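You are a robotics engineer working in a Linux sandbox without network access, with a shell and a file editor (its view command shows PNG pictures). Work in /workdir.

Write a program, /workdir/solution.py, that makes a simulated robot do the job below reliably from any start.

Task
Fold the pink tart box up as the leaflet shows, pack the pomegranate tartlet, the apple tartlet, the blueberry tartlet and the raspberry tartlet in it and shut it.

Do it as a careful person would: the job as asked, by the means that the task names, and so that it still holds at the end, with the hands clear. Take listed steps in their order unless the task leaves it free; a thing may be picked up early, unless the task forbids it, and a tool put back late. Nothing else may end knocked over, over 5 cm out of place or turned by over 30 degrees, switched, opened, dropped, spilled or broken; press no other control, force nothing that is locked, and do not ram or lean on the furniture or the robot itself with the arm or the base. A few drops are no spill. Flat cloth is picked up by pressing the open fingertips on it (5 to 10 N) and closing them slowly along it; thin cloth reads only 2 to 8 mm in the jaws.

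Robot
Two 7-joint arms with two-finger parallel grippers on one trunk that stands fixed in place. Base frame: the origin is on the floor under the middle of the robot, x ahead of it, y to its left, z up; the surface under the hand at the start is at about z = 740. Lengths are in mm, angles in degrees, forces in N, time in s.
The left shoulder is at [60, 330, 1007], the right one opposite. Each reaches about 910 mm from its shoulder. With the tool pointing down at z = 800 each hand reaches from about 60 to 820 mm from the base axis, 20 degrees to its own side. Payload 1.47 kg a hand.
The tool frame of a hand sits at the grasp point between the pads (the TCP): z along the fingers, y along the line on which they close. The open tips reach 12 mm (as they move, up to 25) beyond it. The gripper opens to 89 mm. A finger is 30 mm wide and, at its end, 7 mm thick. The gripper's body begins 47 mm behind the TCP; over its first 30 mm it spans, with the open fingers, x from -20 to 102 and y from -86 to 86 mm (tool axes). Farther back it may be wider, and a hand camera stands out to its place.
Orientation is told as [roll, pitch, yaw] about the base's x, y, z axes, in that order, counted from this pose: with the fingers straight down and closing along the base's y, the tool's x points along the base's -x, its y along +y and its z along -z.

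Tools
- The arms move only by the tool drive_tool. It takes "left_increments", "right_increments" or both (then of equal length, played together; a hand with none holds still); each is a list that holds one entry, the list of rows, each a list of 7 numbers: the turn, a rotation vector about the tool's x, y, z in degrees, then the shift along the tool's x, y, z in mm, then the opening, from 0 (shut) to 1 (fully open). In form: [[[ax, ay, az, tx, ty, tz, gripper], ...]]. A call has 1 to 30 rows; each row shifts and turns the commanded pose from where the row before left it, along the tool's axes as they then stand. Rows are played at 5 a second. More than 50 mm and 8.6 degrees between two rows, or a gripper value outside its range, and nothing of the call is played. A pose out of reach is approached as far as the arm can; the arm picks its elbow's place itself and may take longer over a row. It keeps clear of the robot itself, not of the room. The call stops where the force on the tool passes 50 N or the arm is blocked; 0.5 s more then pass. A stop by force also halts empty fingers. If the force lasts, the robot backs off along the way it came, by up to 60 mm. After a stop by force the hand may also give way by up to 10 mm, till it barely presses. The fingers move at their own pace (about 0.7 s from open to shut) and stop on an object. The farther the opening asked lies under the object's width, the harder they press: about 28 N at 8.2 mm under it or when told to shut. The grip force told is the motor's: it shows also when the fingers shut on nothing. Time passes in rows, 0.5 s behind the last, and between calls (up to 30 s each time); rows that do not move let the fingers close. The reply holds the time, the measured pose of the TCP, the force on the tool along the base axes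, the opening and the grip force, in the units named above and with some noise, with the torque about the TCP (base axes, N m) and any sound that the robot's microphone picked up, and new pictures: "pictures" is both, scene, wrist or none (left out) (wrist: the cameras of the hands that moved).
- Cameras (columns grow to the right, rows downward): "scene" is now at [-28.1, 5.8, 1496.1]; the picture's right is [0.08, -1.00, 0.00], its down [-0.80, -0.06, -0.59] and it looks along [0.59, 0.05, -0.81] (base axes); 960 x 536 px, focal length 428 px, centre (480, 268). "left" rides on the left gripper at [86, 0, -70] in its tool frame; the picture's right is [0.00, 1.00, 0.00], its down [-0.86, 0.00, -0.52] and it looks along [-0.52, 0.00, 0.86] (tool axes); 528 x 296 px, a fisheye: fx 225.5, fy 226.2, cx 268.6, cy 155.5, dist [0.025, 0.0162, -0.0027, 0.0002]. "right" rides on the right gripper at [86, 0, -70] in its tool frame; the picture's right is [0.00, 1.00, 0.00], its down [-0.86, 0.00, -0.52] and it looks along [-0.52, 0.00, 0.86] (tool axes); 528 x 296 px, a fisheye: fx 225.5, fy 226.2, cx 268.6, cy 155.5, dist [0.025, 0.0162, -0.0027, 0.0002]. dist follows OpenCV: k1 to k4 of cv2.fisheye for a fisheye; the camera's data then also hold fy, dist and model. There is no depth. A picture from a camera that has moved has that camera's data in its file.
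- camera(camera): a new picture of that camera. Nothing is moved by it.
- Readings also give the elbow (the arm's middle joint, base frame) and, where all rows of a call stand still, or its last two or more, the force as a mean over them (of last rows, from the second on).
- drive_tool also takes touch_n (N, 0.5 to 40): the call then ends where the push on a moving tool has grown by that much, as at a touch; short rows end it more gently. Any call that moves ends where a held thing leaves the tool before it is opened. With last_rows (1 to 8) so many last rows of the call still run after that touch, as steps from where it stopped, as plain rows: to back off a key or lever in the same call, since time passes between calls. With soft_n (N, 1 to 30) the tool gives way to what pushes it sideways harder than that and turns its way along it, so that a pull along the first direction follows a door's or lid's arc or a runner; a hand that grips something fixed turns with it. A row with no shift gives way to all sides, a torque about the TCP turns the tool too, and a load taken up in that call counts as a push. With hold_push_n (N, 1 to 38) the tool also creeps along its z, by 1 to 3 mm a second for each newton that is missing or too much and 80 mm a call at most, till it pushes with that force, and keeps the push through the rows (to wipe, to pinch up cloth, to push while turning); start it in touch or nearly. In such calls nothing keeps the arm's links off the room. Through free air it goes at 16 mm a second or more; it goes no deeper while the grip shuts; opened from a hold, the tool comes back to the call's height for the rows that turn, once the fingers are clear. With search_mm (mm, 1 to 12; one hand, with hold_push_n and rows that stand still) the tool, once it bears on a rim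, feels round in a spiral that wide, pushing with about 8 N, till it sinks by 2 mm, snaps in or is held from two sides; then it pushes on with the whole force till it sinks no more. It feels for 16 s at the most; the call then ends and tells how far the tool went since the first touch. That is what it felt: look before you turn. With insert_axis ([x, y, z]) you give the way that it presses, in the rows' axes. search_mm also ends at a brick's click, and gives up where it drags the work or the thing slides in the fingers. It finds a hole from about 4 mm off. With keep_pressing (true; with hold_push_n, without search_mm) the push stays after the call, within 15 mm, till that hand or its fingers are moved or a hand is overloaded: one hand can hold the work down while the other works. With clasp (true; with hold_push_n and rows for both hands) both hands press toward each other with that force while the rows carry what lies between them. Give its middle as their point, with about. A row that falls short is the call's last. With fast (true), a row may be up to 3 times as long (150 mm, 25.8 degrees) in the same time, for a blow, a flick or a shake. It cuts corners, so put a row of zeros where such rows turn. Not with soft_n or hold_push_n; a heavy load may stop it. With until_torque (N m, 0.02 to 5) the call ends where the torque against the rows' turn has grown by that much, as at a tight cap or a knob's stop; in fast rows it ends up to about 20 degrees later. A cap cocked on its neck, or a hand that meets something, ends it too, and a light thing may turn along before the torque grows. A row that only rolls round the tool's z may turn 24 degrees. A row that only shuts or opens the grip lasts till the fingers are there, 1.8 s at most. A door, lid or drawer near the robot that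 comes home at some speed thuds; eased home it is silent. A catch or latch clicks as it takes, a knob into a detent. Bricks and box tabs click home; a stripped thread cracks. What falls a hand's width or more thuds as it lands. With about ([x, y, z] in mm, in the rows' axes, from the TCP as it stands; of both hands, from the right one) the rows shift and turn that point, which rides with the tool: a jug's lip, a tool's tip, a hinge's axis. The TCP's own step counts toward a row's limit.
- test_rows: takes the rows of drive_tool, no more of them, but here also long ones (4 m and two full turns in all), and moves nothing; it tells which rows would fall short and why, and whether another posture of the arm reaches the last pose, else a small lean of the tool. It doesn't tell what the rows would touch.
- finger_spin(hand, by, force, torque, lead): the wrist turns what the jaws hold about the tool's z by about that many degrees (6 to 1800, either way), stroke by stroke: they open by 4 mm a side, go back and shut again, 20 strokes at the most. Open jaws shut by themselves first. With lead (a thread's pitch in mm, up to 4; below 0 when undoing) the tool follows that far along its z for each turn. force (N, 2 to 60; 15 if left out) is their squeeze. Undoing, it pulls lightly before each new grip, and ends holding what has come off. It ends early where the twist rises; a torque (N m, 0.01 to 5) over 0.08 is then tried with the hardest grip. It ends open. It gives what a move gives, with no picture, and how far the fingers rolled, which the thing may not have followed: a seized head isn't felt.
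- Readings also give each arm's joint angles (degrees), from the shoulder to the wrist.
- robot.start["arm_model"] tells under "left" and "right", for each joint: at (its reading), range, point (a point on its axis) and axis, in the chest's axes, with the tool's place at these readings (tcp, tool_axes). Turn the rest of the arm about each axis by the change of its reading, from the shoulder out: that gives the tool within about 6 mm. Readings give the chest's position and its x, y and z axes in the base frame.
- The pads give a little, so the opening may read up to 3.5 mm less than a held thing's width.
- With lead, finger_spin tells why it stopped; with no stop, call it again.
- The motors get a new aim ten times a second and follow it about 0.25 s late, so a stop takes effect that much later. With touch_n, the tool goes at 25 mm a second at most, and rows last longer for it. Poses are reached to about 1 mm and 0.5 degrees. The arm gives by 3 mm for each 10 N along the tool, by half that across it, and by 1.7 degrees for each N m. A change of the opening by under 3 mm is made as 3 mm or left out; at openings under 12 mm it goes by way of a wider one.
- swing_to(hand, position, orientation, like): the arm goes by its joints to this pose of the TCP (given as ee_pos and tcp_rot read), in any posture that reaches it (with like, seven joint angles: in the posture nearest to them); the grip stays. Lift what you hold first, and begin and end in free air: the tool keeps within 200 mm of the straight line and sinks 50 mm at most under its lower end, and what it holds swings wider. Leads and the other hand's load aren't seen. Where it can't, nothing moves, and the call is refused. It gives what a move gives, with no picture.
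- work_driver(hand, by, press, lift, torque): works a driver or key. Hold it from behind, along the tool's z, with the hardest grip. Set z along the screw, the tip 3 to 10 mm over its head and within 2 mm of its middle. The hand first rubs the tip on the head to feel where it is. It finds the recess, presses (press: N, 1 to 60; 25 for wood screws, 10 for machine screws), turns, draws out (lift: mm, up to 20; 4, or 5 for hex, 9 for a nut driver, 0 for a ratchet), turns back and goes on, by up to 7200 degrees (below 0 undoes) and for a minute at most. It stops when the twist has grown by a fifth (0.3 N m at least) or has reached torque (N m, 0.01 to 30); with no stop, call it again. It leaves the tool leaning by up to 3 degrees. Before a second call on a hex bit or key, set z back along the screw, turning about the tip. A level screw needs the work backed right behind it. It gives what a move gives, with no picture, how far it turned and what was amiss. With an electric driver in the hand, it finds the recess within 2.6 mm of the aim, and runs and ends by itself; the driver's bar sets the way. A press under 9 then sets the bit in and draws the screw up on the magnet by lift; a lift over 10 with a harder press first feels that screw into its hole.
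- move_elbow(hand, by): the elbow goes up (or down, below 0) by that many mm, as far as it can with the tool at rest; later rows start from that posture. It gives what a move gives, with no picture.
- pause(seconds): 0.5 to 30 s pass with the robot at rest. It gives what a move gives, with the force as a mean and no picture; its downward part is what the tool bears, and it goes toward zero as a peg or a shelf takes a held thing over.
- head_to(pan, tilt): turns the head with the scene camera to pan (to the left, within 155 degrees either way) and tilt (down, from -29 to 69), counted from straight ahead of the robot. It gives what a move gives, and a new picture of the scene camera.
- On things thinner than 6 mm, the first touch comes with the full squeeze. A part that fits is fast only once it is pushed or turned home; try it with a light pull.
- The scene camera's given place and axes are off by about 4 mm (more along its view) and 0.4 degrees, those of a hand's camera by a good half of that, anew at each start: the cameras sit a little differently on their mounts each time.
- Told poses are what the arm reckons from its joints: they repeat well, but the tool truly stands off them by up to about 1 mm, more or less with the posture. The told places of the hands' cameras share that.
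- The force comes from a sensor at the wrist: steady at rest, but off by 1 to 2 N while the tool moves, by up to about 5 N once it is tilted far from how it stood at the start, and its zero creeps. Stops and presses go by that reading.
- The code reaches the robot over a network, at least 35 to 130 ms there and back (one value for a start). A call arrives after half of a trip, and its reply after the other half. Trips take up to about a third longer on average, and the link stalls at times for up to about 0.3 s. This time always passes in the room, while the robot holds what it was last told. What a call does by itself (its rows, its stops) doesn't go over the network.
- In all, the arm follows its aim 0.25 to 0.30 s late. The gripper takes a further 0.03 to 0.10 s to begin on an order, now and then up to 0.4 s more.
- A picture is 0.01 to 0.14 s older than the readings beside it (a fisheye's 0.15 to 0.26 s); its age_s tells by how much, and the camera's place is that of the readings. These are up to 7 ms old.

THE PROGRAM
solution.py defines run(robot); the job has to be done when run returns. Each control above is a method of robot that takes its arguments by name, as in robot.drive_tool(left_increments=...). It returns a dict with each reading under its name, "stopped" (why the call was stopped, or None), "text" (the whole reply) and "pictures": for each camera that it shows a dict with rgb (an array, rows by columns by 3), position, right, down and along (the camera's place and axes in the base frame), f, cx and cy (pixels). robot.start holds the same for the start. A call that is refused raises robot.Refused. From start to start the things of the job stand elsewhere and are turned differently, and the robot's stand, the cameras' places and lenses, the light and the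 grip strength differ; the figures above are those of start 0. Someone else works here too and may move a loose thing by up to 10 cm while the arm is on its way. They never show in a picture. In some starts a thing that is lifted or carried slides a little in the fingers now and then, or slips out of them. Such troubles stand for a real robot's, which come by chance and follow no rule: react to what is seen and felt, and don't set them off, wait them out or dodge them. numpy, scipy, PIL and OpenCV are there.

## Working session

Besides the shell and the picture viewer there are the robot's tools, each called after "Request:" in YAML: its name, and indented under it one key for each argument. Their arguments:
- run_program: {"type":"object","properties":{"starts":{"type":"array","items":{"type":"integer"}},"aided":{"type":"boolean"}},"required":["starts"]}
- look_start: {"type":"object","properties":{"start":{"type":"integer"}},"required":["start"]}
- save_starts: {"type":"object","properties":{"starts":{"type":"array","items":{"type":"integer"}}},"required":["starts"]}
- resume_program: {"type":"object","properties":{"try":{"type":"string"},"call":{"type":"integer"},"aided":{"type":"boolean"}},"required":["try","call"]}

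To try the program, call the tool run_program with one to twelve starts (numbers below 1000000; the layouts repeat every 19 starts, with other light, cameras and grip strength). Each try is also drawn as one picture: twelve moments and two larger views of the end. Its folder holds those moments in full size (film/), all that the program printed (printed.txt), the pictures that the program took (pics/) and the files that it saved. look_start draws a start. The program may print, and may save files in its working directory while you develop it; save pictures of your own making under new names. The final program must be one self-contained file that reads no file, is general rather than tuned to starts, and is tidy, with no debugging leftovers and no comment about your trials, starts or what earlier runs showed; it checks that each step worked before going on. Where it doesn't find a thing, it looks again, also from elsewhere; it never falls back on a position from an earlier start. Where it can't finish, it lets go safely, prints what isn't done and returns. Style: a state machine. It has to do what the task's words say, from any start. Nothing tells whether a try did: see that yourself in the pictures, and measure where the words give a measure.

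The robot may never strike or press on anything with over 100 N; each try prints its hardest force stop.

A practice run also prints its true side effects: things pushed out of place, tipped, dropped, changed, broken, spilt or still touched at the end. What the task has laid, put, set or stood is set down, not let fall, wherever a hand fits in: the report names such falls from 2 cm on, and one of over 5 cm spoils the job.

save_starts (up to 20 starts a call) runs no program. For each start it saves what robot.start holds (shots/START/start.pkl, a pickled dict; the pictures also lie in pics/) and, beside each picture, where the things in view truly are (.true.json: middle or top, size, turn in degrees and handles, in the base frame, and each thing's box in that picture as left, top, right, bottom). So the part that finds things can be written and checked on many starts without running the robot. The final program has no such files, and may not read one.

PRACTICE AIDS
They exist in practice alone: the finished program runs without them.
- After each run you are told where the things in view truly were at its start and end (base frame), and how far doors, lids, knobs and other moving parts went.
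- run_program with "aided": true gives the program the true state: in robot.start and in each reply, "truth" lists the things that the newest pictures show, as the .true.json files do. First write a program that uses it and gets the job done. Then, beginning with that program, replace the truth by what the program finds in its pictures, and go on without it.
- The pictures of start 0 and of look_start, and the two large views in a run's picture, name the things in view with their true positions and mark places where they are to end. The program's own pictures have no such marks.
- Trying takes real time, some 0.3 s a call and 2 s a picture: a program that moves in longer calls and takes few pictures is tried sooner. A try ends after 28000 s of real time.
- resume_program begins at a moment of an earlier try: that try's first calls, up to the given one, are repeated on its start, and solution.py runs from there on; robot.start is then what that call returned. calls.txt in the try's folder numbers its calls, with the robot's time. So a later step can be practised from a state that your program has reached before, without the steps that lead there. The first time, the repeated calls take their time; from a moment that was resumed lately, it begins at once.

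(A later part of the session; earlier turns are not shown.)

```bash
cd /workdir; cat src/c_job.py
```

```text
# ---------------------------------------------------------------- poses on the box

END = {LEFT: 1, RIGHT: -1}  # the end of the box, along Y, at which a hand works
OTHER = {LEFT: RIGHT, RIGHT: LEFT}
FRONT_WALL = -88.3  # Y of the middle of the doubled front wall


def leaning(hand, side=FAR):
    """Each wrist leans away from the other hand, and the right one off its shoulder when it works near it."""
    return tool(-15 * END[hand], tip_out=-11 if (hand, side) == (RIGHT, NEAR) else 0)


def bearing(hand, place):
    """The heading from a hand's shoulder to a place."""
    away = place - SHOULDER[hand]
    return np.clip(np.degrees(np.arctan2(away[1], away[0])), -45, 45)


def fork(box, side, angle, y, opening):
    """Level jaws, from beyond the table's edge, round the front ear of a side that stands at angle."""
    c, s = cos_sin(angle)
    axes = turn('y', -side * angle) @ tool(90, heading=-8 if side == NEAR else 0)
    return box.aim((side * (86.6 + 30 * c), y, 1.5 + 30 * s), axes, opening)


def on_side(box, side, angle, radius=38):
    return box.against(leaning(RIGHT, side), (side * 86.6, -55, 1.5), side * X, Z, angle, radius)


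def on_ear(box, hand, side, angle):
    return box.against(leaning(hand, side), (side * 87, END[hand] * 88.3, 12), END[hand] * Y, -side * X, angle, 40)


def on_inner_wall(box, front, top):
    """Behind the inner wall, with the front wall at front and its two upper creases at top in all."""
    (c, s), (c_top, s_top) = cos_sin(front), cos_sin(front + top / 2)
    hinge = (0, -91.6 - 50.9 * c - 6.7 * c_top, 1.5 + 50.9 * s + 6.7 * s_top)
    return box.against(tool(np.interp(front + top, (70, 190), (45, 0))), hinge, -Y, Z, front + top, 36)


def across_front(box, angle):
    """One finger on the upright front wall, the other on the inner wall, which is angle from flat."""
    c, s = cos_sin(angle - 180)
    y, z = -85 + 36 * c + 1.5 * s, 52.4 - 36 * s + 1.5 * c
    lean = np.interp(angle, (150, 180, 210, 270), (40, 25, 3, 0))
    opening = (y + 93.1) / cos_sin(lean)[0]
    return box.aim((0, y + 3, z), tool(lean), opening, (0, -opening / 2, 0))


def pinching(box, lean, width, opening):
    """The outer pad on the top of the upright front wall, the inner one width from it."""
    return box.aim((0, -93.1, 52), tool(lean), width, (0, width / 2, -30))._replace(opening=opening)


def under_lid(box, angle, radius):
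    """Behind the lid, which turns together with the back wall."""
    return box.against(tool(-np.interp(angle, (0, 45, 90), (35, 45, 30))), (0, 91.6, 1.5), Y, Z, angle, radius)


def on_lid(box, axes, back, angle, radius):
    """On the outside of the lid, with the back wall at back and the lid at angle from flat."""
    c, s = cos_sin(back)
    return box.against(axes, (0, 91.6 + 51.1 * c, 1.5 + 51.1 * s), Y, Z, angle, radius)


def claw(box, gap, opening=OPEN):
    """One finger on the lid, which is gap degrees from shut, the other behind the back wall."""
    c, s = cos_sin(gap)
    y, z = 91.6 - 79 * c + 1.5 * s, 52.6 + 79 * s + 1.5 * c
    return box.aim((0, y, z), tool(-np.degrees(np.arccos((94.5 - y) / OPEN))), opening, (0, opening / 2, 0))


def on_hanging_flap(box, gap, angle):
    c, s = cos_sin(gap)
    return box.against(tool(38), (0, 91.6 - 173 * c, 52.6 + 173 * s), Y, Z, 180 - gap + angle, 23)


# ---------------------------------------------------------------- the job

class Job:
    """Each state does one step, looks at the result and returns the state that comes next."""

    PARKED = {RIGHT: ((470, -450, 260), (-16, -10, 0, 120, 0, 70, -16)),
              LEFT: ((470, 400, 260), (-10, -10, 0, 120, 0, 70, -10))}
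    FORK_POSTURE = (-57, 39, -6, 114, 42, 113, -75)
    SLOTS = ((-35, 35), (-35, -35), (35, -35), (35, 35))
    ENTRY = ((160, 67), (130, 86), (70, 86))  # X and height of a carried tartlet on its way in, at Y = 35
    MOST_TRIES = {'survey': 4, 'place_blank': 10, 'pack': 22}

    def __init__(self, robot):
        self.arms = Arms(robot)
        self.box = self.corner = self.board = None
        self.mount = {}
        self.folds = dict.fromkeys(PANELS, 0.0)
        self.tartlets, self.packed = {}, {}  # by name: where last seen; in which slot
        self.holder = None  # the hand that keeps the box in place
        self.check = None  # the look that belongs to the step under way
        self.tries = Counter()

    def run(self):
        state = self.survey
        while state:
            self.tries[state.__name__] += 1
            if self.tries[state.__name__] > self.MOST_TRIES.get(state.__name__, 8):
                return self.give_up(state)
            try:
                state = state()
            except Mishap as mishap:
                print(f'{state.__name__}: {mishap}')
                if not self.recover():
                    return self.give_up(state)
        print('The box is folded, packed and shut.')

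    # ------------------------------------------------------------ states

    def survey(self):
        for hand, (place, posture) in self.PARKED.items():
            self.arms.swing(hand, Frame(0, 0).aim(place, tool(), OPEN), posture)
        pan = (0, 20, -20, 0)[self.tries['survey'] - 1]
        picture = self.arms.picture('scene', 'head_to', pan=pan, tilt=52)
        box, _, mismatch = fit_box(picture, search_box(picture, Frame(450, 0), self.folds, 350, 50), self.folds)
        self.board = find_board(picture, box)
        if mismatch > 0.12 or self.board is None:
            return self.survey
        self.box, self.corner = box, find_table(picture, box.origin[:2] - (160, 270), 200)
        return self.calibrate

    def calibrate(self):
        """The flat blank serves as a target to find how each hand's camera sits."""
        hand = next((hand for hand in (RIGHT, LEFT) if hand not in self.mount), None)
        if not hand:
            return self.find_row
        self.park(OTHER[hand])
        pictures = [self.view_from(hand, self.box.point((0, 60, height)), heading)
                    for heading, height in ((-45, 330), (45, 270), (0, 310))]
        self.measure(pictures[-1], {})
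        self.mount[hand] = mount_error(pictures, self.box)
        self.corner = find_table(remounted(pictures[-1], self.mount[hand]), self.corner, 30)
        return self.calibrate

    def find_row(self):
        self.search_tartlets(TARTLETS)
        return self.place_blank

    def place_blank(self):
        """The front wall and its ears have to overhang the table's right edge, to be lifted from below."""
        self.stand_by(RIGHT)
        self.look(LEFT, 50, height=310)
        return self.place_blank if self.drag_to_edge() else self.start_sides

    def start_sides(self):
        """Rolls each side up by its front ear, far enough for a finger to get behind it."""
        self.hold_base(LEFT, 25)
        low = [side for side in (NEAR, FAR) if self.folds[named(side, 'side')] < 32]
        if not low:
            return self.set_sides
        if self.drag_to_edge(slack=10):
            return self.place_blank
        arms, box = self.arms, self.box
        above = lambda side: box.aim((side * 100, -175, 85), tool(90), 18)
        arms.set_opening(RIGHT, 18)
        arms.swing(RIGHT, box.aim((-60, -200, 130), tool(90), 18), self.FORK_POSTURE)
        with self.checked(RIGHT, -170, {named(side, 'side'): 43 for side in low}):
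            for side in low:
                start = self.folds[named(side, 'side')]
                arms.move(RIGHT, [above(side)] + [fork(box, side, start, -167, 18)] * 2)
                arms.move(RIGHT, [fork(box, side, start, -126, 18), fork(box, side, start, -126, 9)], step=15)
                roll = [*np.linspace(start, 96, 13), *[96] * 8, *range(88, 55, -8)]
                arms.move(RIGHT, [fork(box, side, angle, -126, 9) for angle in roll]
                          + [fork(box, side, 56, -126, 18), fork(box, side, 56, -167, 18), above(side)])
            arms.move(RIGHT, [box.aim((60, -180, 120), tool(45))])
        return self.start_sides

    def set_sides(self):
        """Card springs back, so a side is bent far over and kept there for a while."""
        self.hold_base(LEFT, 25)
        side = self.first_below((FAR, NEAR), 'side', 85)
        if not side:
            return self.fold_front_ears
        box, again = self.box, self.again(named(side, 'side'))
        way = [box.aim((side * 147, -55, z), leaning(RIGHT, side)) for z in (75, 22)] + [on_side(box, side, 90, 30)]
        way += [on_side(box, side, angle) for angle in (105, 120, 135, 146, 156, 165 + 2 * again)]
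        with self.checked(RIGHT, -170, {named(side, 'side'): 90, named(side, 'front ear'): -25}):
            self.arms.move(RIGHT, way, step=25)
            self.arms.wait(12 + 6 * again)
            self.arms.move(RIGHT, [on_side(box, side, angle) for angle in (140, 120, 100, 70)]
                           + [box.aim((side * 125, -55, 75), leaning(RIGHT, side))])
        # The back ear is out of sight from here; the wall that it meets bends it as far as its twin.
        self.folds[named(side, 'back ear')] = self.folds[named(side, 'front ear')]
        return self.set_sides

    def fold_front_ears(self):
        self.hold_base(LEFT, 25)
        return self.fold_front_ears if self.fold_ear(RIGHT, 'front ear') else self.fold_back_ears

    def fold_back_ears(self):
        self.hold_base(RIGHT, -40)
        return self.fold_back_ears if self.fold_ear(LEFT, 'back ear') else self.square_sides

    def square_sides(self):
        """Folding the ears levers the sides outward; the front only rolls over ears that stand level."""
        self.hold_base(LEFT, 55)
        box, angle = self.box, 95 + 3 * self.again('squaring')
        with self.checked(RIGHT, -170, {named(side, 'side'): 90 for side in (NEAR, FAR)}):
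            for side in (FAR, NEAR):
                outside = [box.aim((side * 135, -55, z), leaning(RIGHT, side)) for z in (80, 38)]
                self.arms.move(RIGHT, outside + [on_side(box, side, angle)] * 6 + outside[::-1], step=25)
        askew = self.first_below((NEAR, FAR), 'side', 84)
        return self.square_sides if askew and self.tries['square_sides'] < 4 else self.bend_front

    def bend_front(self):
        """Lifts the front wall from below and bends the inner wall over it, to set the creases."""
        self.hold_base(LEFT, 55)
        if self.folds['front'] > 25 and self.folds['top'] + self.folds['inner'] > 45:
            return self.roll_front
        if self.drag_to_edge(slack=16):
            return self.bend_front
        box = self.box
        way = [box.aim((0, -235, z), tool(45)) for z in (75, -28)]
        way += [on_inner_wall(box, front, max(front, 0) / 4) for front in (-16, *range(0, 81, 10), 88, 88)]
        way += [on_inner_wall(box, 90, top) for top in (*range(40, 131, 15), *[140] * 10, 100, 70, 40)]
        with self.checked(RIGHT, -170, {'front': 48, 'top': 53, 'inner': 17}):
            self.arms.move(RIGHT, way + [box.aim((0, -100, 125), tool(30))])
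        return self.bend_front

    def roll_front(self):
        """Squeezes the inner wall down over the ears. The jaws close aslant, so that the inner pad
        drags it upward and its tabs clear the base."""
        if self.folds['front'] > 80:
            return self.lock_front
        self.hold_base(LEFT, 55)
        arms, box = self.arms, self.box
        self.check = (RIGHT, -170, {'front': 55, 'top': 57, 'inner': 40})
        outer_finger = lambda y, z: box.aim((0, y, z), tool(42), OPEN, (0, OPEN / 2, 0))
        way = [outer_finger(y, z) for y, z in ((-190, 115), (-180, 75), (-150, 30), (-130, 20), (-130, 20))]
        way += [outer_finger(-91.6 - 40 * c, 40 * s) for c, s in map(cos_sin, (45, 60, 75, 85, 93, 93))]
        arms.move(RIGHT, way)
        arms.move(RIGHT, [across_front(box, angle) for angle in np.repeat((150, 165, 180, 195, 210, 225, 235), 2)])
        for _ in range(3):
            for stage in ((-12, 34, 33), (-12, 28, 25), (-12, 22, 18), (-11, 17, 12), (-6, 13, 2), (0, 9.7, 2)):
                arms.move(RIGHT, [pinching(box, *stage)] * 2)
            if 8 < arms.opening(RIGHT) < 12:
                break
        else:
            raise Mishap('the front wall has not closed up')
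        self.folds.update(front=90, top=90, inner=90, **{named(side, 'front ear'): 90 for side in (NEAR, FAR)})
        self.let_go()
        self.slide_to_stage()
        return self.lock_front

    def lock_front(self):
        """Presses the top of the front wall until both tabs have clicked into their slots."""
        self.let_go()
        if self.folds['front'] < 80:
            return self.roll_front
        again = self.again('locking')
        with self.checked(RIGHT, -120, {'front': 90, 'top': 90, 'inner': 90}):
            self.arms.move(RIGHT, [self.box.aim((0, FRONT_WALL, 75), tool())] * 4)
            self.arms.press(RIGHT, self.box.aim((0, FRONT_WALL, 55), tool()), 24 + 4 * again)
            self.arms.lift(RIGHT, 50)
        if self.folds['front'] < 80 or (self.arms.clicks < 2 and again < 2):
            return self.lock_front
        self.folds.update(front=90, top=90, inner=90)
        return self.raise_back

    def raise_back(self):
        self.swing_lid_up(reach=335, radius=243, angle=92)
        return self.lay_lid if self.folds['back'] > 20 else self.raise_back

    def lay_lid(self):
        """The flap and the wings can only be creased against the table, so the lid goes back onto it."""
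        self.grip_front()
        way = [self.box.against(tool(), (0, 91.6, 1.5), Y, -Z, -angle, 130) for angle in (*range(70, 0, -7), *[1] * 6)]
        with self.checked(LEFT, 200, {'back': 6, 'lid': 0}, height=310):
            self.arms.move(LEFT, [self.box.aim((0, 140, 260), tool())] + way + [self.box.aim((0, 215, 120), tool())])
        return self.fold_flap if self.folds['back'] + self.folds['lid'] < 20 else self.lay_lid

    def fold_flap(self):
        """The flap is left short of square: pressing on the front wall, it is what keeps the lid shut."""
        if self.folds['flap'] > 48:
            return self.fold_wings
        on_flap = lambda a: self.box.against(tool(-np.interp(a, (40, 120), (40, 15))), (0, 315.7, 1.5), Y, Z, a, 30)
        with self.checked(LEFT, 200, {'flap': 62, 'back': 6, 'lid': 0}, height=310):
            self.reach_under(0, 345 if self.folds['flap'] < 20 else 325, tool(-40))
            self.pin_lid(0)
            angles = (45, 58, 70, 85, 100, 115, *[125 + 6 * self.again('flap')] * 8, 100, 70, 45)
            self.arms.move(LEFT, [*map(on_flap, angles), self.box.aim((0, 360, 70), leaning(LEFT))])
            self.let_go()
        return self.fold_flap

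    def fold_wings(self):
        side = self.first_below((FAR, NEAR), 'wing', 81)
        if not side:
            return self.open_lid
        wing = named(side, 'wing')
        again = self.again(wing)
        pusher = lambda lean: tool(-lean, heading=lean / 4 - 28 if side == NEAR else 0)
        with self.checked(LEFT, 200, {wing: 90, 'back': 6, 'lid': 0}, height=310):
< truncated lines 301-392 >
... Frame(min(max(430, near_edge + 135), self.board[0] - 205), right_edge + from_edge)

    def drag_to_edge(self, slack=7):
        """Drags the box with open fingertips unless it lies well enough; tells whether it did."""
        arms, box, goal = self.arms, self.box, self.work_place(108)
        off = box.origin - goal.origin
        if abs(off[0]) < slack + 3 and abs(off[1]) < slack and abs(box.yaw) < 0.4 * slack:
            return False
        self.let_go()
        self.stand_by(RIGHT)
        arms.move(LEFT, [box.aim((0, 50, 75), tool(), OPEN)] * 3)
        arms.press(LEFT, box.aim((0, 50, 4), tool(), OPEN), 12)
        height = arms.aim[LEFT].position[2]
        for share in (1 / 3, 2 / 3, 1):
            self.box = Frame(*(box.origin - share * off)[:2], (1 - share) * box.yaw)
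            aim = self.box.aim((0, 50, 3), tool(), OPEN)
            aim.position[2] = height
            arms.move(LEFT, [aim, aim], step=12, hold_push_n=12, keep_pressing=True)
            height = arms.aim[LEFT].position[2]
        arms.lift(LEFT, 75)
        return True

    def fold_ear(self, hand, part):
        """Folds the next ear at this hand's end of the box; tells whether there was one to fold."""
        side = self.first_below((NEAR, FAR), part, 76)
        if not side:
            return False
        box, end, again = self.box, END[hand], self.again(named(side, part))
        way = [box.aim((side * 124, end * 70, z), leaning(hand, side)) for z in (80, 14, 14)]
        angles = (*range(-20, 141, 20), *[160 + 2 * again] * (10 + 15 * again), 130, 100, 75, 55)
        way += [on_ear(box, hand, side, angle) for angle in angles]
        with self.checked(hand, end * 170, {named(side, part): 87, named(side, 'side'): 88}):
            self.arms.move(hand, way + [box.aim((side * 45, end * 120, 80), leaning(hand, side))], step=30)
        return True

    def hold_base(self, hand, y):
        """One hand bears down on the base; the other stands by and looks where the box has come to lie."""
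        for _ in range(3):
            if self.holder == hand and np.linalg.norm(self.box.local(self.arms.tip(hand)) - (0, y, 3)) < 16:
                return
            self.let_go()
            self.stand_by(OTHER[hand])
            self.look(hand, END[hand] * 60, height=280)
            self.arms.move(hand, [self.box.aim((0, y, 75), leaning(hand))])
            self.holder = hand
            self.arms.press(hand, self.box.aim((0, y, 3), leaning(hand)), 27)
            self.look(OTHER[hand], END[hand] * -170)
        raise Mishap('the box does not stay under the hand')

    def grip_front(self):
        if self.arms.gripping:
            return
        self.let_go()
        jaws = lambda z, opening: self.box.aim((0, FRONT_WALL, z), tool(), opening)
        self.arms.move(RIGHT, [jaws(85, 40), jaws(85, 40), jaws(20, 40)] + [jaws(20, 2)] * 4)
        if not 7 < self.arms.opening(RIGHT) < 14:
            raise Mishap('the front wall is not in the jaws')
        self.slide_to_stage()

    def slide_to_stage(self):
        """With the front wall in the right hand, puts the box square and well onto the table."""
        self.holder = self.arms.gripping = RIGHT
        self.box = self.work_place(155)
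        self.arms.move(RIGHT, [self.box.aim((0, FRONT_WALL, 20), tool(), 2)] * 2, step=20)

    def reach_under(self, x, y, axes):
        """Tips the box so that the lid leaves the table, and slips the left fingers under it."""
        self.grip_front()
        arms, box = self.arms, self.box
        arms.move(LEFT, [box.aim((x, y + 40, z), axes) for z in (110, 7)])
        arms.move(RIGHT, [box.pitched(angle).aim((0, FRONT_WALL, 20), tool(), 2) for angle in (3, 6, 8, 8, 8)])
        arms.move(LEFT, [box.aim((x, y, 7), axes)], step=20)
        arms.move(RIGHT, [box.pitched(angle).aim((0, FRONT_WALL, 19), tool(), 2) for angle in (5, 2, 0, 0)])

    def pin_lid(self, x):
        """Presses the lid onto the table, which bends up whatever lies on the left fingers."""
        self.let_go(stand_by=False)
        self.arms.move(RIGHT, [self.box.aim((x, 203, z), tool(28)) for z in (80, 30)])
        self.arms.move(RIGHT, [self.box.aim((x, 203, 10), tool(28))], step=10)
        self.holder = RIGHT
        self.arms.press(RIGHT, self.box.aim((x, 203, 4), tool(28)), 28)

    def swing_lid_up(self, reach, radius, angle):
        with self.checked(LEFT, 300, {'back': 32, 'lid': 4}, height=390):
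            self.reach_under(0, reach, tool(-35))
            angles = (*np.linspace(10, angle, 19), *[angle] * 12, *np.linspace(angle - 7, 25, 10))
            self.arms.move(LEFT, [under_lid(self.box, a, radius) for a in angles]
                           + [self.box.aim((0, y, z), tool(-20)) for y, z in ((365, 120), (350, 280))])

    # ------------------------------------------------------------ parts of the packing step

    @staticmethod
    def around(place, z, axes, opening):
        """The pads round a tartlet at place, with their middle z above the table."""
        return Aim(vec(place[0], place[1], TABLE + z) - 10 * axes[:, 2], axes, opening)

    def clearance(self, place, heading):
        """How far the open fingers round place keep from the box's walls and the other tartlets."""
        corners = np.array([(x, y, 0) for x in (-15, 15) for y in (-40, 40)] + [(0, -40, 0), (0, 40, 0)])
        corners = place + corners @ turn('z', heading).T
        from_walls = np.abs(np.abs(self.box.local(corners)[:, :2]) / (0.866, 0.883)).max(axis=1) - 100
        gaps = [(from_walls * (-1 if self.inside_box(place) else 1)).min() - 4]
        return min(gaps + [np.linalg.norm((corners - other)[:, :2], axis=1).min() - 27 for other in self.tartlets.values()])

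    def grasp_axes(self, hand, place, lean):
        """Leaning outward from the shoulder, as far as that leaves room for the fingers."""
        headings = range(-75, 76, 5)
        return tool(0, lean, max(headings, key=lambda a: min(self.clearance(place, a), 8) - abs(a - bearing(hand, place)) / 30))

    def slot_axes(self, slot, lean):
        """The jaws open along a diagonal, between the neighbours."""
        return self.box.axes @ tool(0, lean, 45 * np.sign(slot[0] * slot[1]))

    def plan_carry(self, place, slots):
        """The least lean, and the hand and slot for it, with which the whole way is within reach."""
        entry = self.box.point((self.ENTRY[0][0], 35, 0))
        for lean in range(10, 31, 2):
            for slot in slots:
                for hand in (RIGHT, LEFT):
                    way = [(place, self.grasp_axes(hand, place, lean)), (entry, tool(0, lean, bearing(hand, entry))),
                           (self.box.point((*slot, 0)), self.slot_axes(slot, lean))]
                    wrists = [self.around(spot, 60, axes, 0).position - 247 * axes[:, 2] for spot, axes in way]
                    if np.linalg.norm(np.subtract(wrists, SHOULDER[hand]), axis=1).max() < 690:
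                        return lean, hand, slot
        raise Mishap('a tartlet is out of reach')

    def pick(self, name, place, hand, lean):
        """Takes a tartlet with a light grip, unless the looks on the way down show that it has been moved."""
        arms = self.arms
        self.park(OTHER[hand])
        self.rise(hand, 220)
        for z in (225, 95):
            axes = self.grasp_axes(hand, place, lean)
            arms.move(hand, [self.around(place, z, axes, 78)] * 3)
            before, place = place, self.locate(hand, name, place)
            if np.linalg.norm((place - before)[:2]) > 15:
                self.tartlets[name] = place
                return False
        arms.move(hand, [self.around(place, 70, axes, 68)] * 2)
        if arms.move(hand, [self.around(place, place[2] - TABLE + 20, axes, 68)], step=5, touch_n=4):
            raise Mishap(f'the fingers met something beside the {name} tartlet')
        arms.set_opening(hand, 60)
        arms.set_opening(hand, 46.5, rows=4)
        arms.gripping = hand
        arms.move(hand, [self.around(place, 67, axes, 46.5)] * 2, step=12)
        if arms.squeeze(hand) < 0.5:
            raise Mishap(f'the {name} tartlet is not in the jaws')
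        return True

    def set_into_box(self, hand, lean, slot):
        """Low along the far side of the box, clear of the raised lid, then over the wall and down to a touch."""
        arms, box = self.arms, self.box
        over = lambda z, opening=46.5: self.around(box.point((*slot, 0)), z, self.slot_axes(slot, lean), opening)
        if not self.inside_box(arms.tip(hand)):
            way = [(box.point((x, 35, 0)), z) for x, z in self.ENTRY]
            axes = tool(0, lean, bearing(hand, way[0][0]))
            arms.move(hand, [self.around(spot, z, axes, 46.5) for spot, z in way] + [over(80)], step=20)
        arms.move(hand, [over(67), over(67), over(34)], step=20)
        arms.move(hand, [over(19)], step=3, touch_n=2.5)
        arms.gripping = None
        arms.set_opening(hand, 62)
        arms.move(hand, [over(45, 62), over(130, 62)] + [over(150, 78)] * 3, step=25)

    def inside_box(self, place):
        return np.abs(self.box.local(place)[:2]).max() < 70

    # ------------------------------------------------------------ free moves

    def rise(self, hand, height):
        missing = TABLE + height - self.arms.tip(hand)[2]
        if missing > 5:
            self.arms.lift(hand, missing)

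    def park(self, hand):
        aim = Frame(0, 0).aim(self.PARKED[hand][0], tool())
        if np.linalg.norm(self.arms.aim[hand].position - aim.position) > 20:
            self.rise(hand, 220)
            self.arms.move(hand, [aim])

    def free_hand_for(self, place):
        """Chooses the hand that reaches a place well, raises it and parks the other."""
        left, right = (np.linalg.norm((place - SHOULDER[hand])[:2]) for hand in (LEFT, RIGHT))
        hand = RIGHT if right < max(700, left) else LEFT
        self.park(OTHER[hand])
        self.rise(hand, 220)
        return hand

    def stand_by(self, hand):
        """Out of the other hand's way, at its own end of the box."""
        y = 260 * END[hand]
        if self.box.local(self.arms.tip(hand))[1] / y < 0.8:
            self.rise(hand, 75)
            self.arms.move(hand, [self.box.aim((20, y, 170), tool())])

    def let_go(self, stand_by=True):
        hand, self.holder = self.holder, None
        if not hand:
            return
        if self.arms.gripping == hand:
            self.arms.gripping = None
            self.arms.set_opening(hand, 40)
        self.arms.lift(hand, 75)
        if stand_by:
            self.stand_by(hand)

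    def clear_hands(self):
        """Sets down what is carried; the working hand draws back first, the holding hand after it."""
        arms = self.arms
        if arms.gripping and not self.holder:
            hand, arms.gripping = arms.gripping, None
            if arms.squeeze(hand) > 0.5:
                position, axes, opening = arms.aim[hand]
                arms.move(hand, [Aim(vec(*position[:2], TABLE + 26), axes, opening)], step=4, touch_n=2.5)
            arms.set_opening(hand, 62)
        for hand in (LEFT, RIGHT):
            arms.sync(hand)
            if hand != self.holder and arms.tip(hand)[2] < TABLE + 150:
                if 2 < arms.opening(hand) < 55:
                    arms.set_opening(hand, min(arms.opening(hand) + 35, 62), rows=5)
                position, axes, opening = arms.aim[hand]
                arms.move(hand, [Aim(position - 55 * axes[:, 2], axes, opening)], step=20)
                self.rise(hand, 110)
        self.let_go()

    def recover(self):
        """After a mishap: hands clear, then a look at what has become of the box."""
        hand, y, expected = self.check or (RIGHT, -60, {})
        for attempt in range(4):
            try:
                self.clear_hands()
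                if self.box:
                    self.park(OTHER[hand])
                    self.rise(hand, 250)
                    self.look(hand, y * (1, 0.6, 1.2, 0.3)[attempt], expected, height=360)
                return True
            except Mishap as mishap:
                print(f'recovering: {mishap}')
        return False

    def give_up(self, state):
        with contextlib.suppress(Mishap):
            self.clear_hands()
            self.finish()
        print(f'Not done: stopped at "{state.__name__.replace("_", " ")}"; packed: {", ".join(self.packed) or "nothing"}.')

    # ------------------------------------------------------------ looking

    def picture(self, hand):
        return remounted(self.arms.picture(hand), self.mount.get(hand, np.zeros(6)))

    def view_from(self, hand, eye, heading=0.0):
        """A picture straight down from eye, or from as near to the robot as the arm allows."""
        axes = tool(0, 15, heading)
        self.arms.move(hand, [Aim(vec(max(eye[0], 440), *eye[1:]) - axes @ CAMERA, axes, 0.0)] * 3)
        return self.picture(hand)

    def look(self, hand, y, expected=None, height=260, x=20):
        """Measures the box from above y. Expected holds the folds that may have changed, with a guess."""
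        self.measure(self.view_from(hand, self.box.point((x, y, height))), expected or {})
        self.check = None

    @contextlib.contextmanager
    def checked(self, hand, y, expected, height=260):
        """Follows a step with a look. If the step breaks off, recover takes that look instead."""
        self.check = (hand, y, expected)
        yield
        self.look(hand, y, expected, height)

    def measure(self, picture, expected):
        picture = dict(picture, tartlets=list(self.tartlets.values()))
        box, folds, mismatch = find_box(picture, self.box, self.folds, expected)
        if mismatch > 0.12:
            raise Mishap('the box does not look as expected')
        self.box, self.folds = box, folds

    def search_tartlets(self, names):
        """Looks over the board, then beside it and over the box, till all of these are found."""
        places = [self.board + (0, y, 0) for y in (0, -150, 150)]
        places += [self.box.origin + (x, y, 0) for x, y in ((130, 0), (0, -30), (170, 160), (170, -120))]
        for place in places:
            picture = self.view_from(self.free_hand_for(place), vec(*place[:2], TABLE + 340))
            self.note_tartlets(picture, place, 200)
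            if all(name in self.tartlets for name in names):
                return
        raise Mishap('a tartlet is nowhere to be seen')

    def note_tartlets(self, picture, centre, reach):
        found = find_tartlets(picture, centre, reach, [self.tartlets[name] for name in self.packed])
        self.tartlets.update({name: place for name, place in found.items() if name not in self.packed})

    def locate(self, hand, name, around):
        self.note_tartlets(self.picture(hand), around, 130)
        if name not in self.tartlets:
            raise Mishap(f'the {name} tartlet is not where it was')
        return self.tartlets.pop(name)


def run(robot):
    Job(robot).run()
```

```bash
cd /workdir; sed -n 296,396p src/c_job.py
```

```text
            return self.open_lid
        wing = named(side, 'wing')
        again = self.again(wing)
        pusher = lambda lean: tool(-lean, heading=lean / 4 - 28 if side == NEAR else 0)
        with self.checked(LEFT, 200, {wing: 90, 'back': 6, 'lid': 0}, height=310):
            if self.folds[wing] < 25:
                self.reach_under(side * 120, 285, pusher(45))
                entry = ((115, 285, 11, 45), (109, 285, 15, 45), (103, 284, 17, 45), (99, 282, 19, 45),
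                         (99, 282, 19, 45), (103, 272, 22, 35), (103, 263, 26, 20))
            else:
                entry = ((143, 263, 75, 20), (143, 263, 17, 20), (103, 263, 22, 20))
            self.pin_lid(side * 12)
            way = [self.box.aim((side * x, y, z), pusher(lean)) for x, y, z, lean in entry]
            angles = (100, 115, 130, 145, 160, *[169 + again] * (15 + 15 * again), 140, 110, 80, 60)
            way += [self.box.against(pusher(20), (side * 82, 263, 1.5), side * X, Z, angle, 31) for angle in angles]
            self.arms.move(LEFT, way + [self.box.aim((side * 115, 263, 75), pusher(20))])
            self.let_go()
        return self.fold_wings

    def open_lid(self):
        self.swing_lid_up(reach=298, radius=205, angle=103)
        return self.pack if self.folds['back'] > 25 else self.open_lid

    def pack(self):
        """A tartlet counts as packed once it has been seen standing in a free corner of the box."""
        self.let_go()
        name = next((name for name in TARTLETS if name not in self.packed), None)
        if not name:
            return self.shut_lid
        if name not in self.tartlets:
            self.search_tartlets([name])
        free = [slot for slot in self.SLOTS if slot not in self.packed.values()]
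        place = self.box.local(self.tartlets[name])[:2]
        slot = min(free, key=lambda slot: np.linalg.norm(place - slot))
        if self.inside_box(self.tartlets[name]) and min(place * np.sign(slot)) > 25:
            self.packed[name] = slot
            return self.pack
        place = self.tartlets.pop(name)
        lean, hand, slot = self.plan_carry(place, free)
        if self.pick(name, place, hand, lean):
            self.set_into_box(hand, lean, slot)
            self.tartlets[name] = self.locate(hand, name, self.box.origin)
        return self.pack

    def shut_lid(self):
        """The left hand brings the lid over while the right one backs the box, then tucks the flap in."""
        self.park(LEFT)
        self.look(RIGHT, -100, {name: self.folds[name] for name in ('back', 'lid')}, height=310)
        arms, box = self.arms, self.box
        self.check = (RIGHT, -100, {'back': 60, 'lid': 40})
        backing = [box.aim((0, y, z), tool(38)) for y, z in ((-120, 90), (-112, 38), (-99, 38), (-99, 38))]
        arms.move(RIGHT, backing)
        pusher = lambda angle: tool(-np.interp(angle, (75, 100, 155), (55, 45, 32)))
        arms.move(LEFT, [box.aim((0, 340, 250), tool(-30)), box.aim((0, 320, 110), pusher(0)),
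                         on_lid(box, pusher(0), 20, 25, 150)])
        arms.move(LEFT, [on_lid(box, pusher(back + 12), back, back + 12, 79) for back in range(18, 89, 7)]
                  + [on_lid(box, pusher(angle), 89, angle, 79) for angle in (*range(105, 156, 7), *[154] * 8)]
                  + [claw(box, 25, opening) for opening in (0, 15, 30, 45, 60, 75, OPEN, OPEN, OPEN)])
        arms.move(RIGHT, [box.aim((0, -135, 45), tool(38)), box.aim((0, -130, 125), tool(38))]
                  + [on_hanging_flap(box, 25, angle) for angle in (40, 55, 70, 80, 90, 100, 110, 116, 116, 116)], step=25)
        descent = ((22, 114), (19, 112), (16, 110), (16, 110), (13.5, 108), (11.5, 106), (11.5, 106))
        arms.move_together({LEFT: [claw(box, gap) for gap, _ in descent],
                            RIGHT: [on_hanging_flap(box, gap, angle) for gap, angle in descent]})
        arms.move(RIGHT, [box.aim((0, -105, 66), tool(38)), box.aim((0, -105, 100), tool(38)),
                          box.aim((0, -62, 98), tool(28))], step=15)
        gaps = (10, 8, 6, 4, 2, 1, 0, 0)
        arms.move_together({LEFT: [claw(box, gap + 3) for gap in gaps],
                            RIGHT: [on_lid(box, tool(28), 90, 180 - gap, 152) for gap in gaps]})
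        arms.wait(5)
        for hand in (LEFT, RIGHT):
            arms.lift(hand, 80)
        self.park(LEFT)
        return self.check_lid

    def check_lid(self):
        self.look(RIGHT, -100, {'back': 88, 'lid': 92, 'flap': 88}, height=350)
        if self.folds['back'] + self.folds['lid'] > 160:
            self.look(RIGHT, -40, {'lid': 92}, height=190, x=200)
        return self.finish if self.folds['back'] + self.folds['lid'] > 173 else self.shut_lid

    def finish(self):
        for hand in (LEFT, RIGHT):
            self.park(hand)

    # ------------------------------------------------------------ parts of the folding steps

    def first_below(self, sides, part, angle):
        return next((side for side in sides if self.folds[named(side, part)] < angle), None)

    def again(self, task):
        """How often this has been tried before, counting to three."""
        self.tries[task] += 1
        return min(self.tries[task] - 1, 3)

    def work_place(self, from_edge):
        near_edge, right_edge = self.corner
        return Frame(min(max(430, near_edge + 135), self.board[0] - 205), right_edge + from_edge)

    def drag_to_edge(self, slack=7):
        """Drags the box with open fingertips unless it lies well enough; tells whether it did."""
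        arms, box, goal = self.arms, self.box, self.work_place(108)
```

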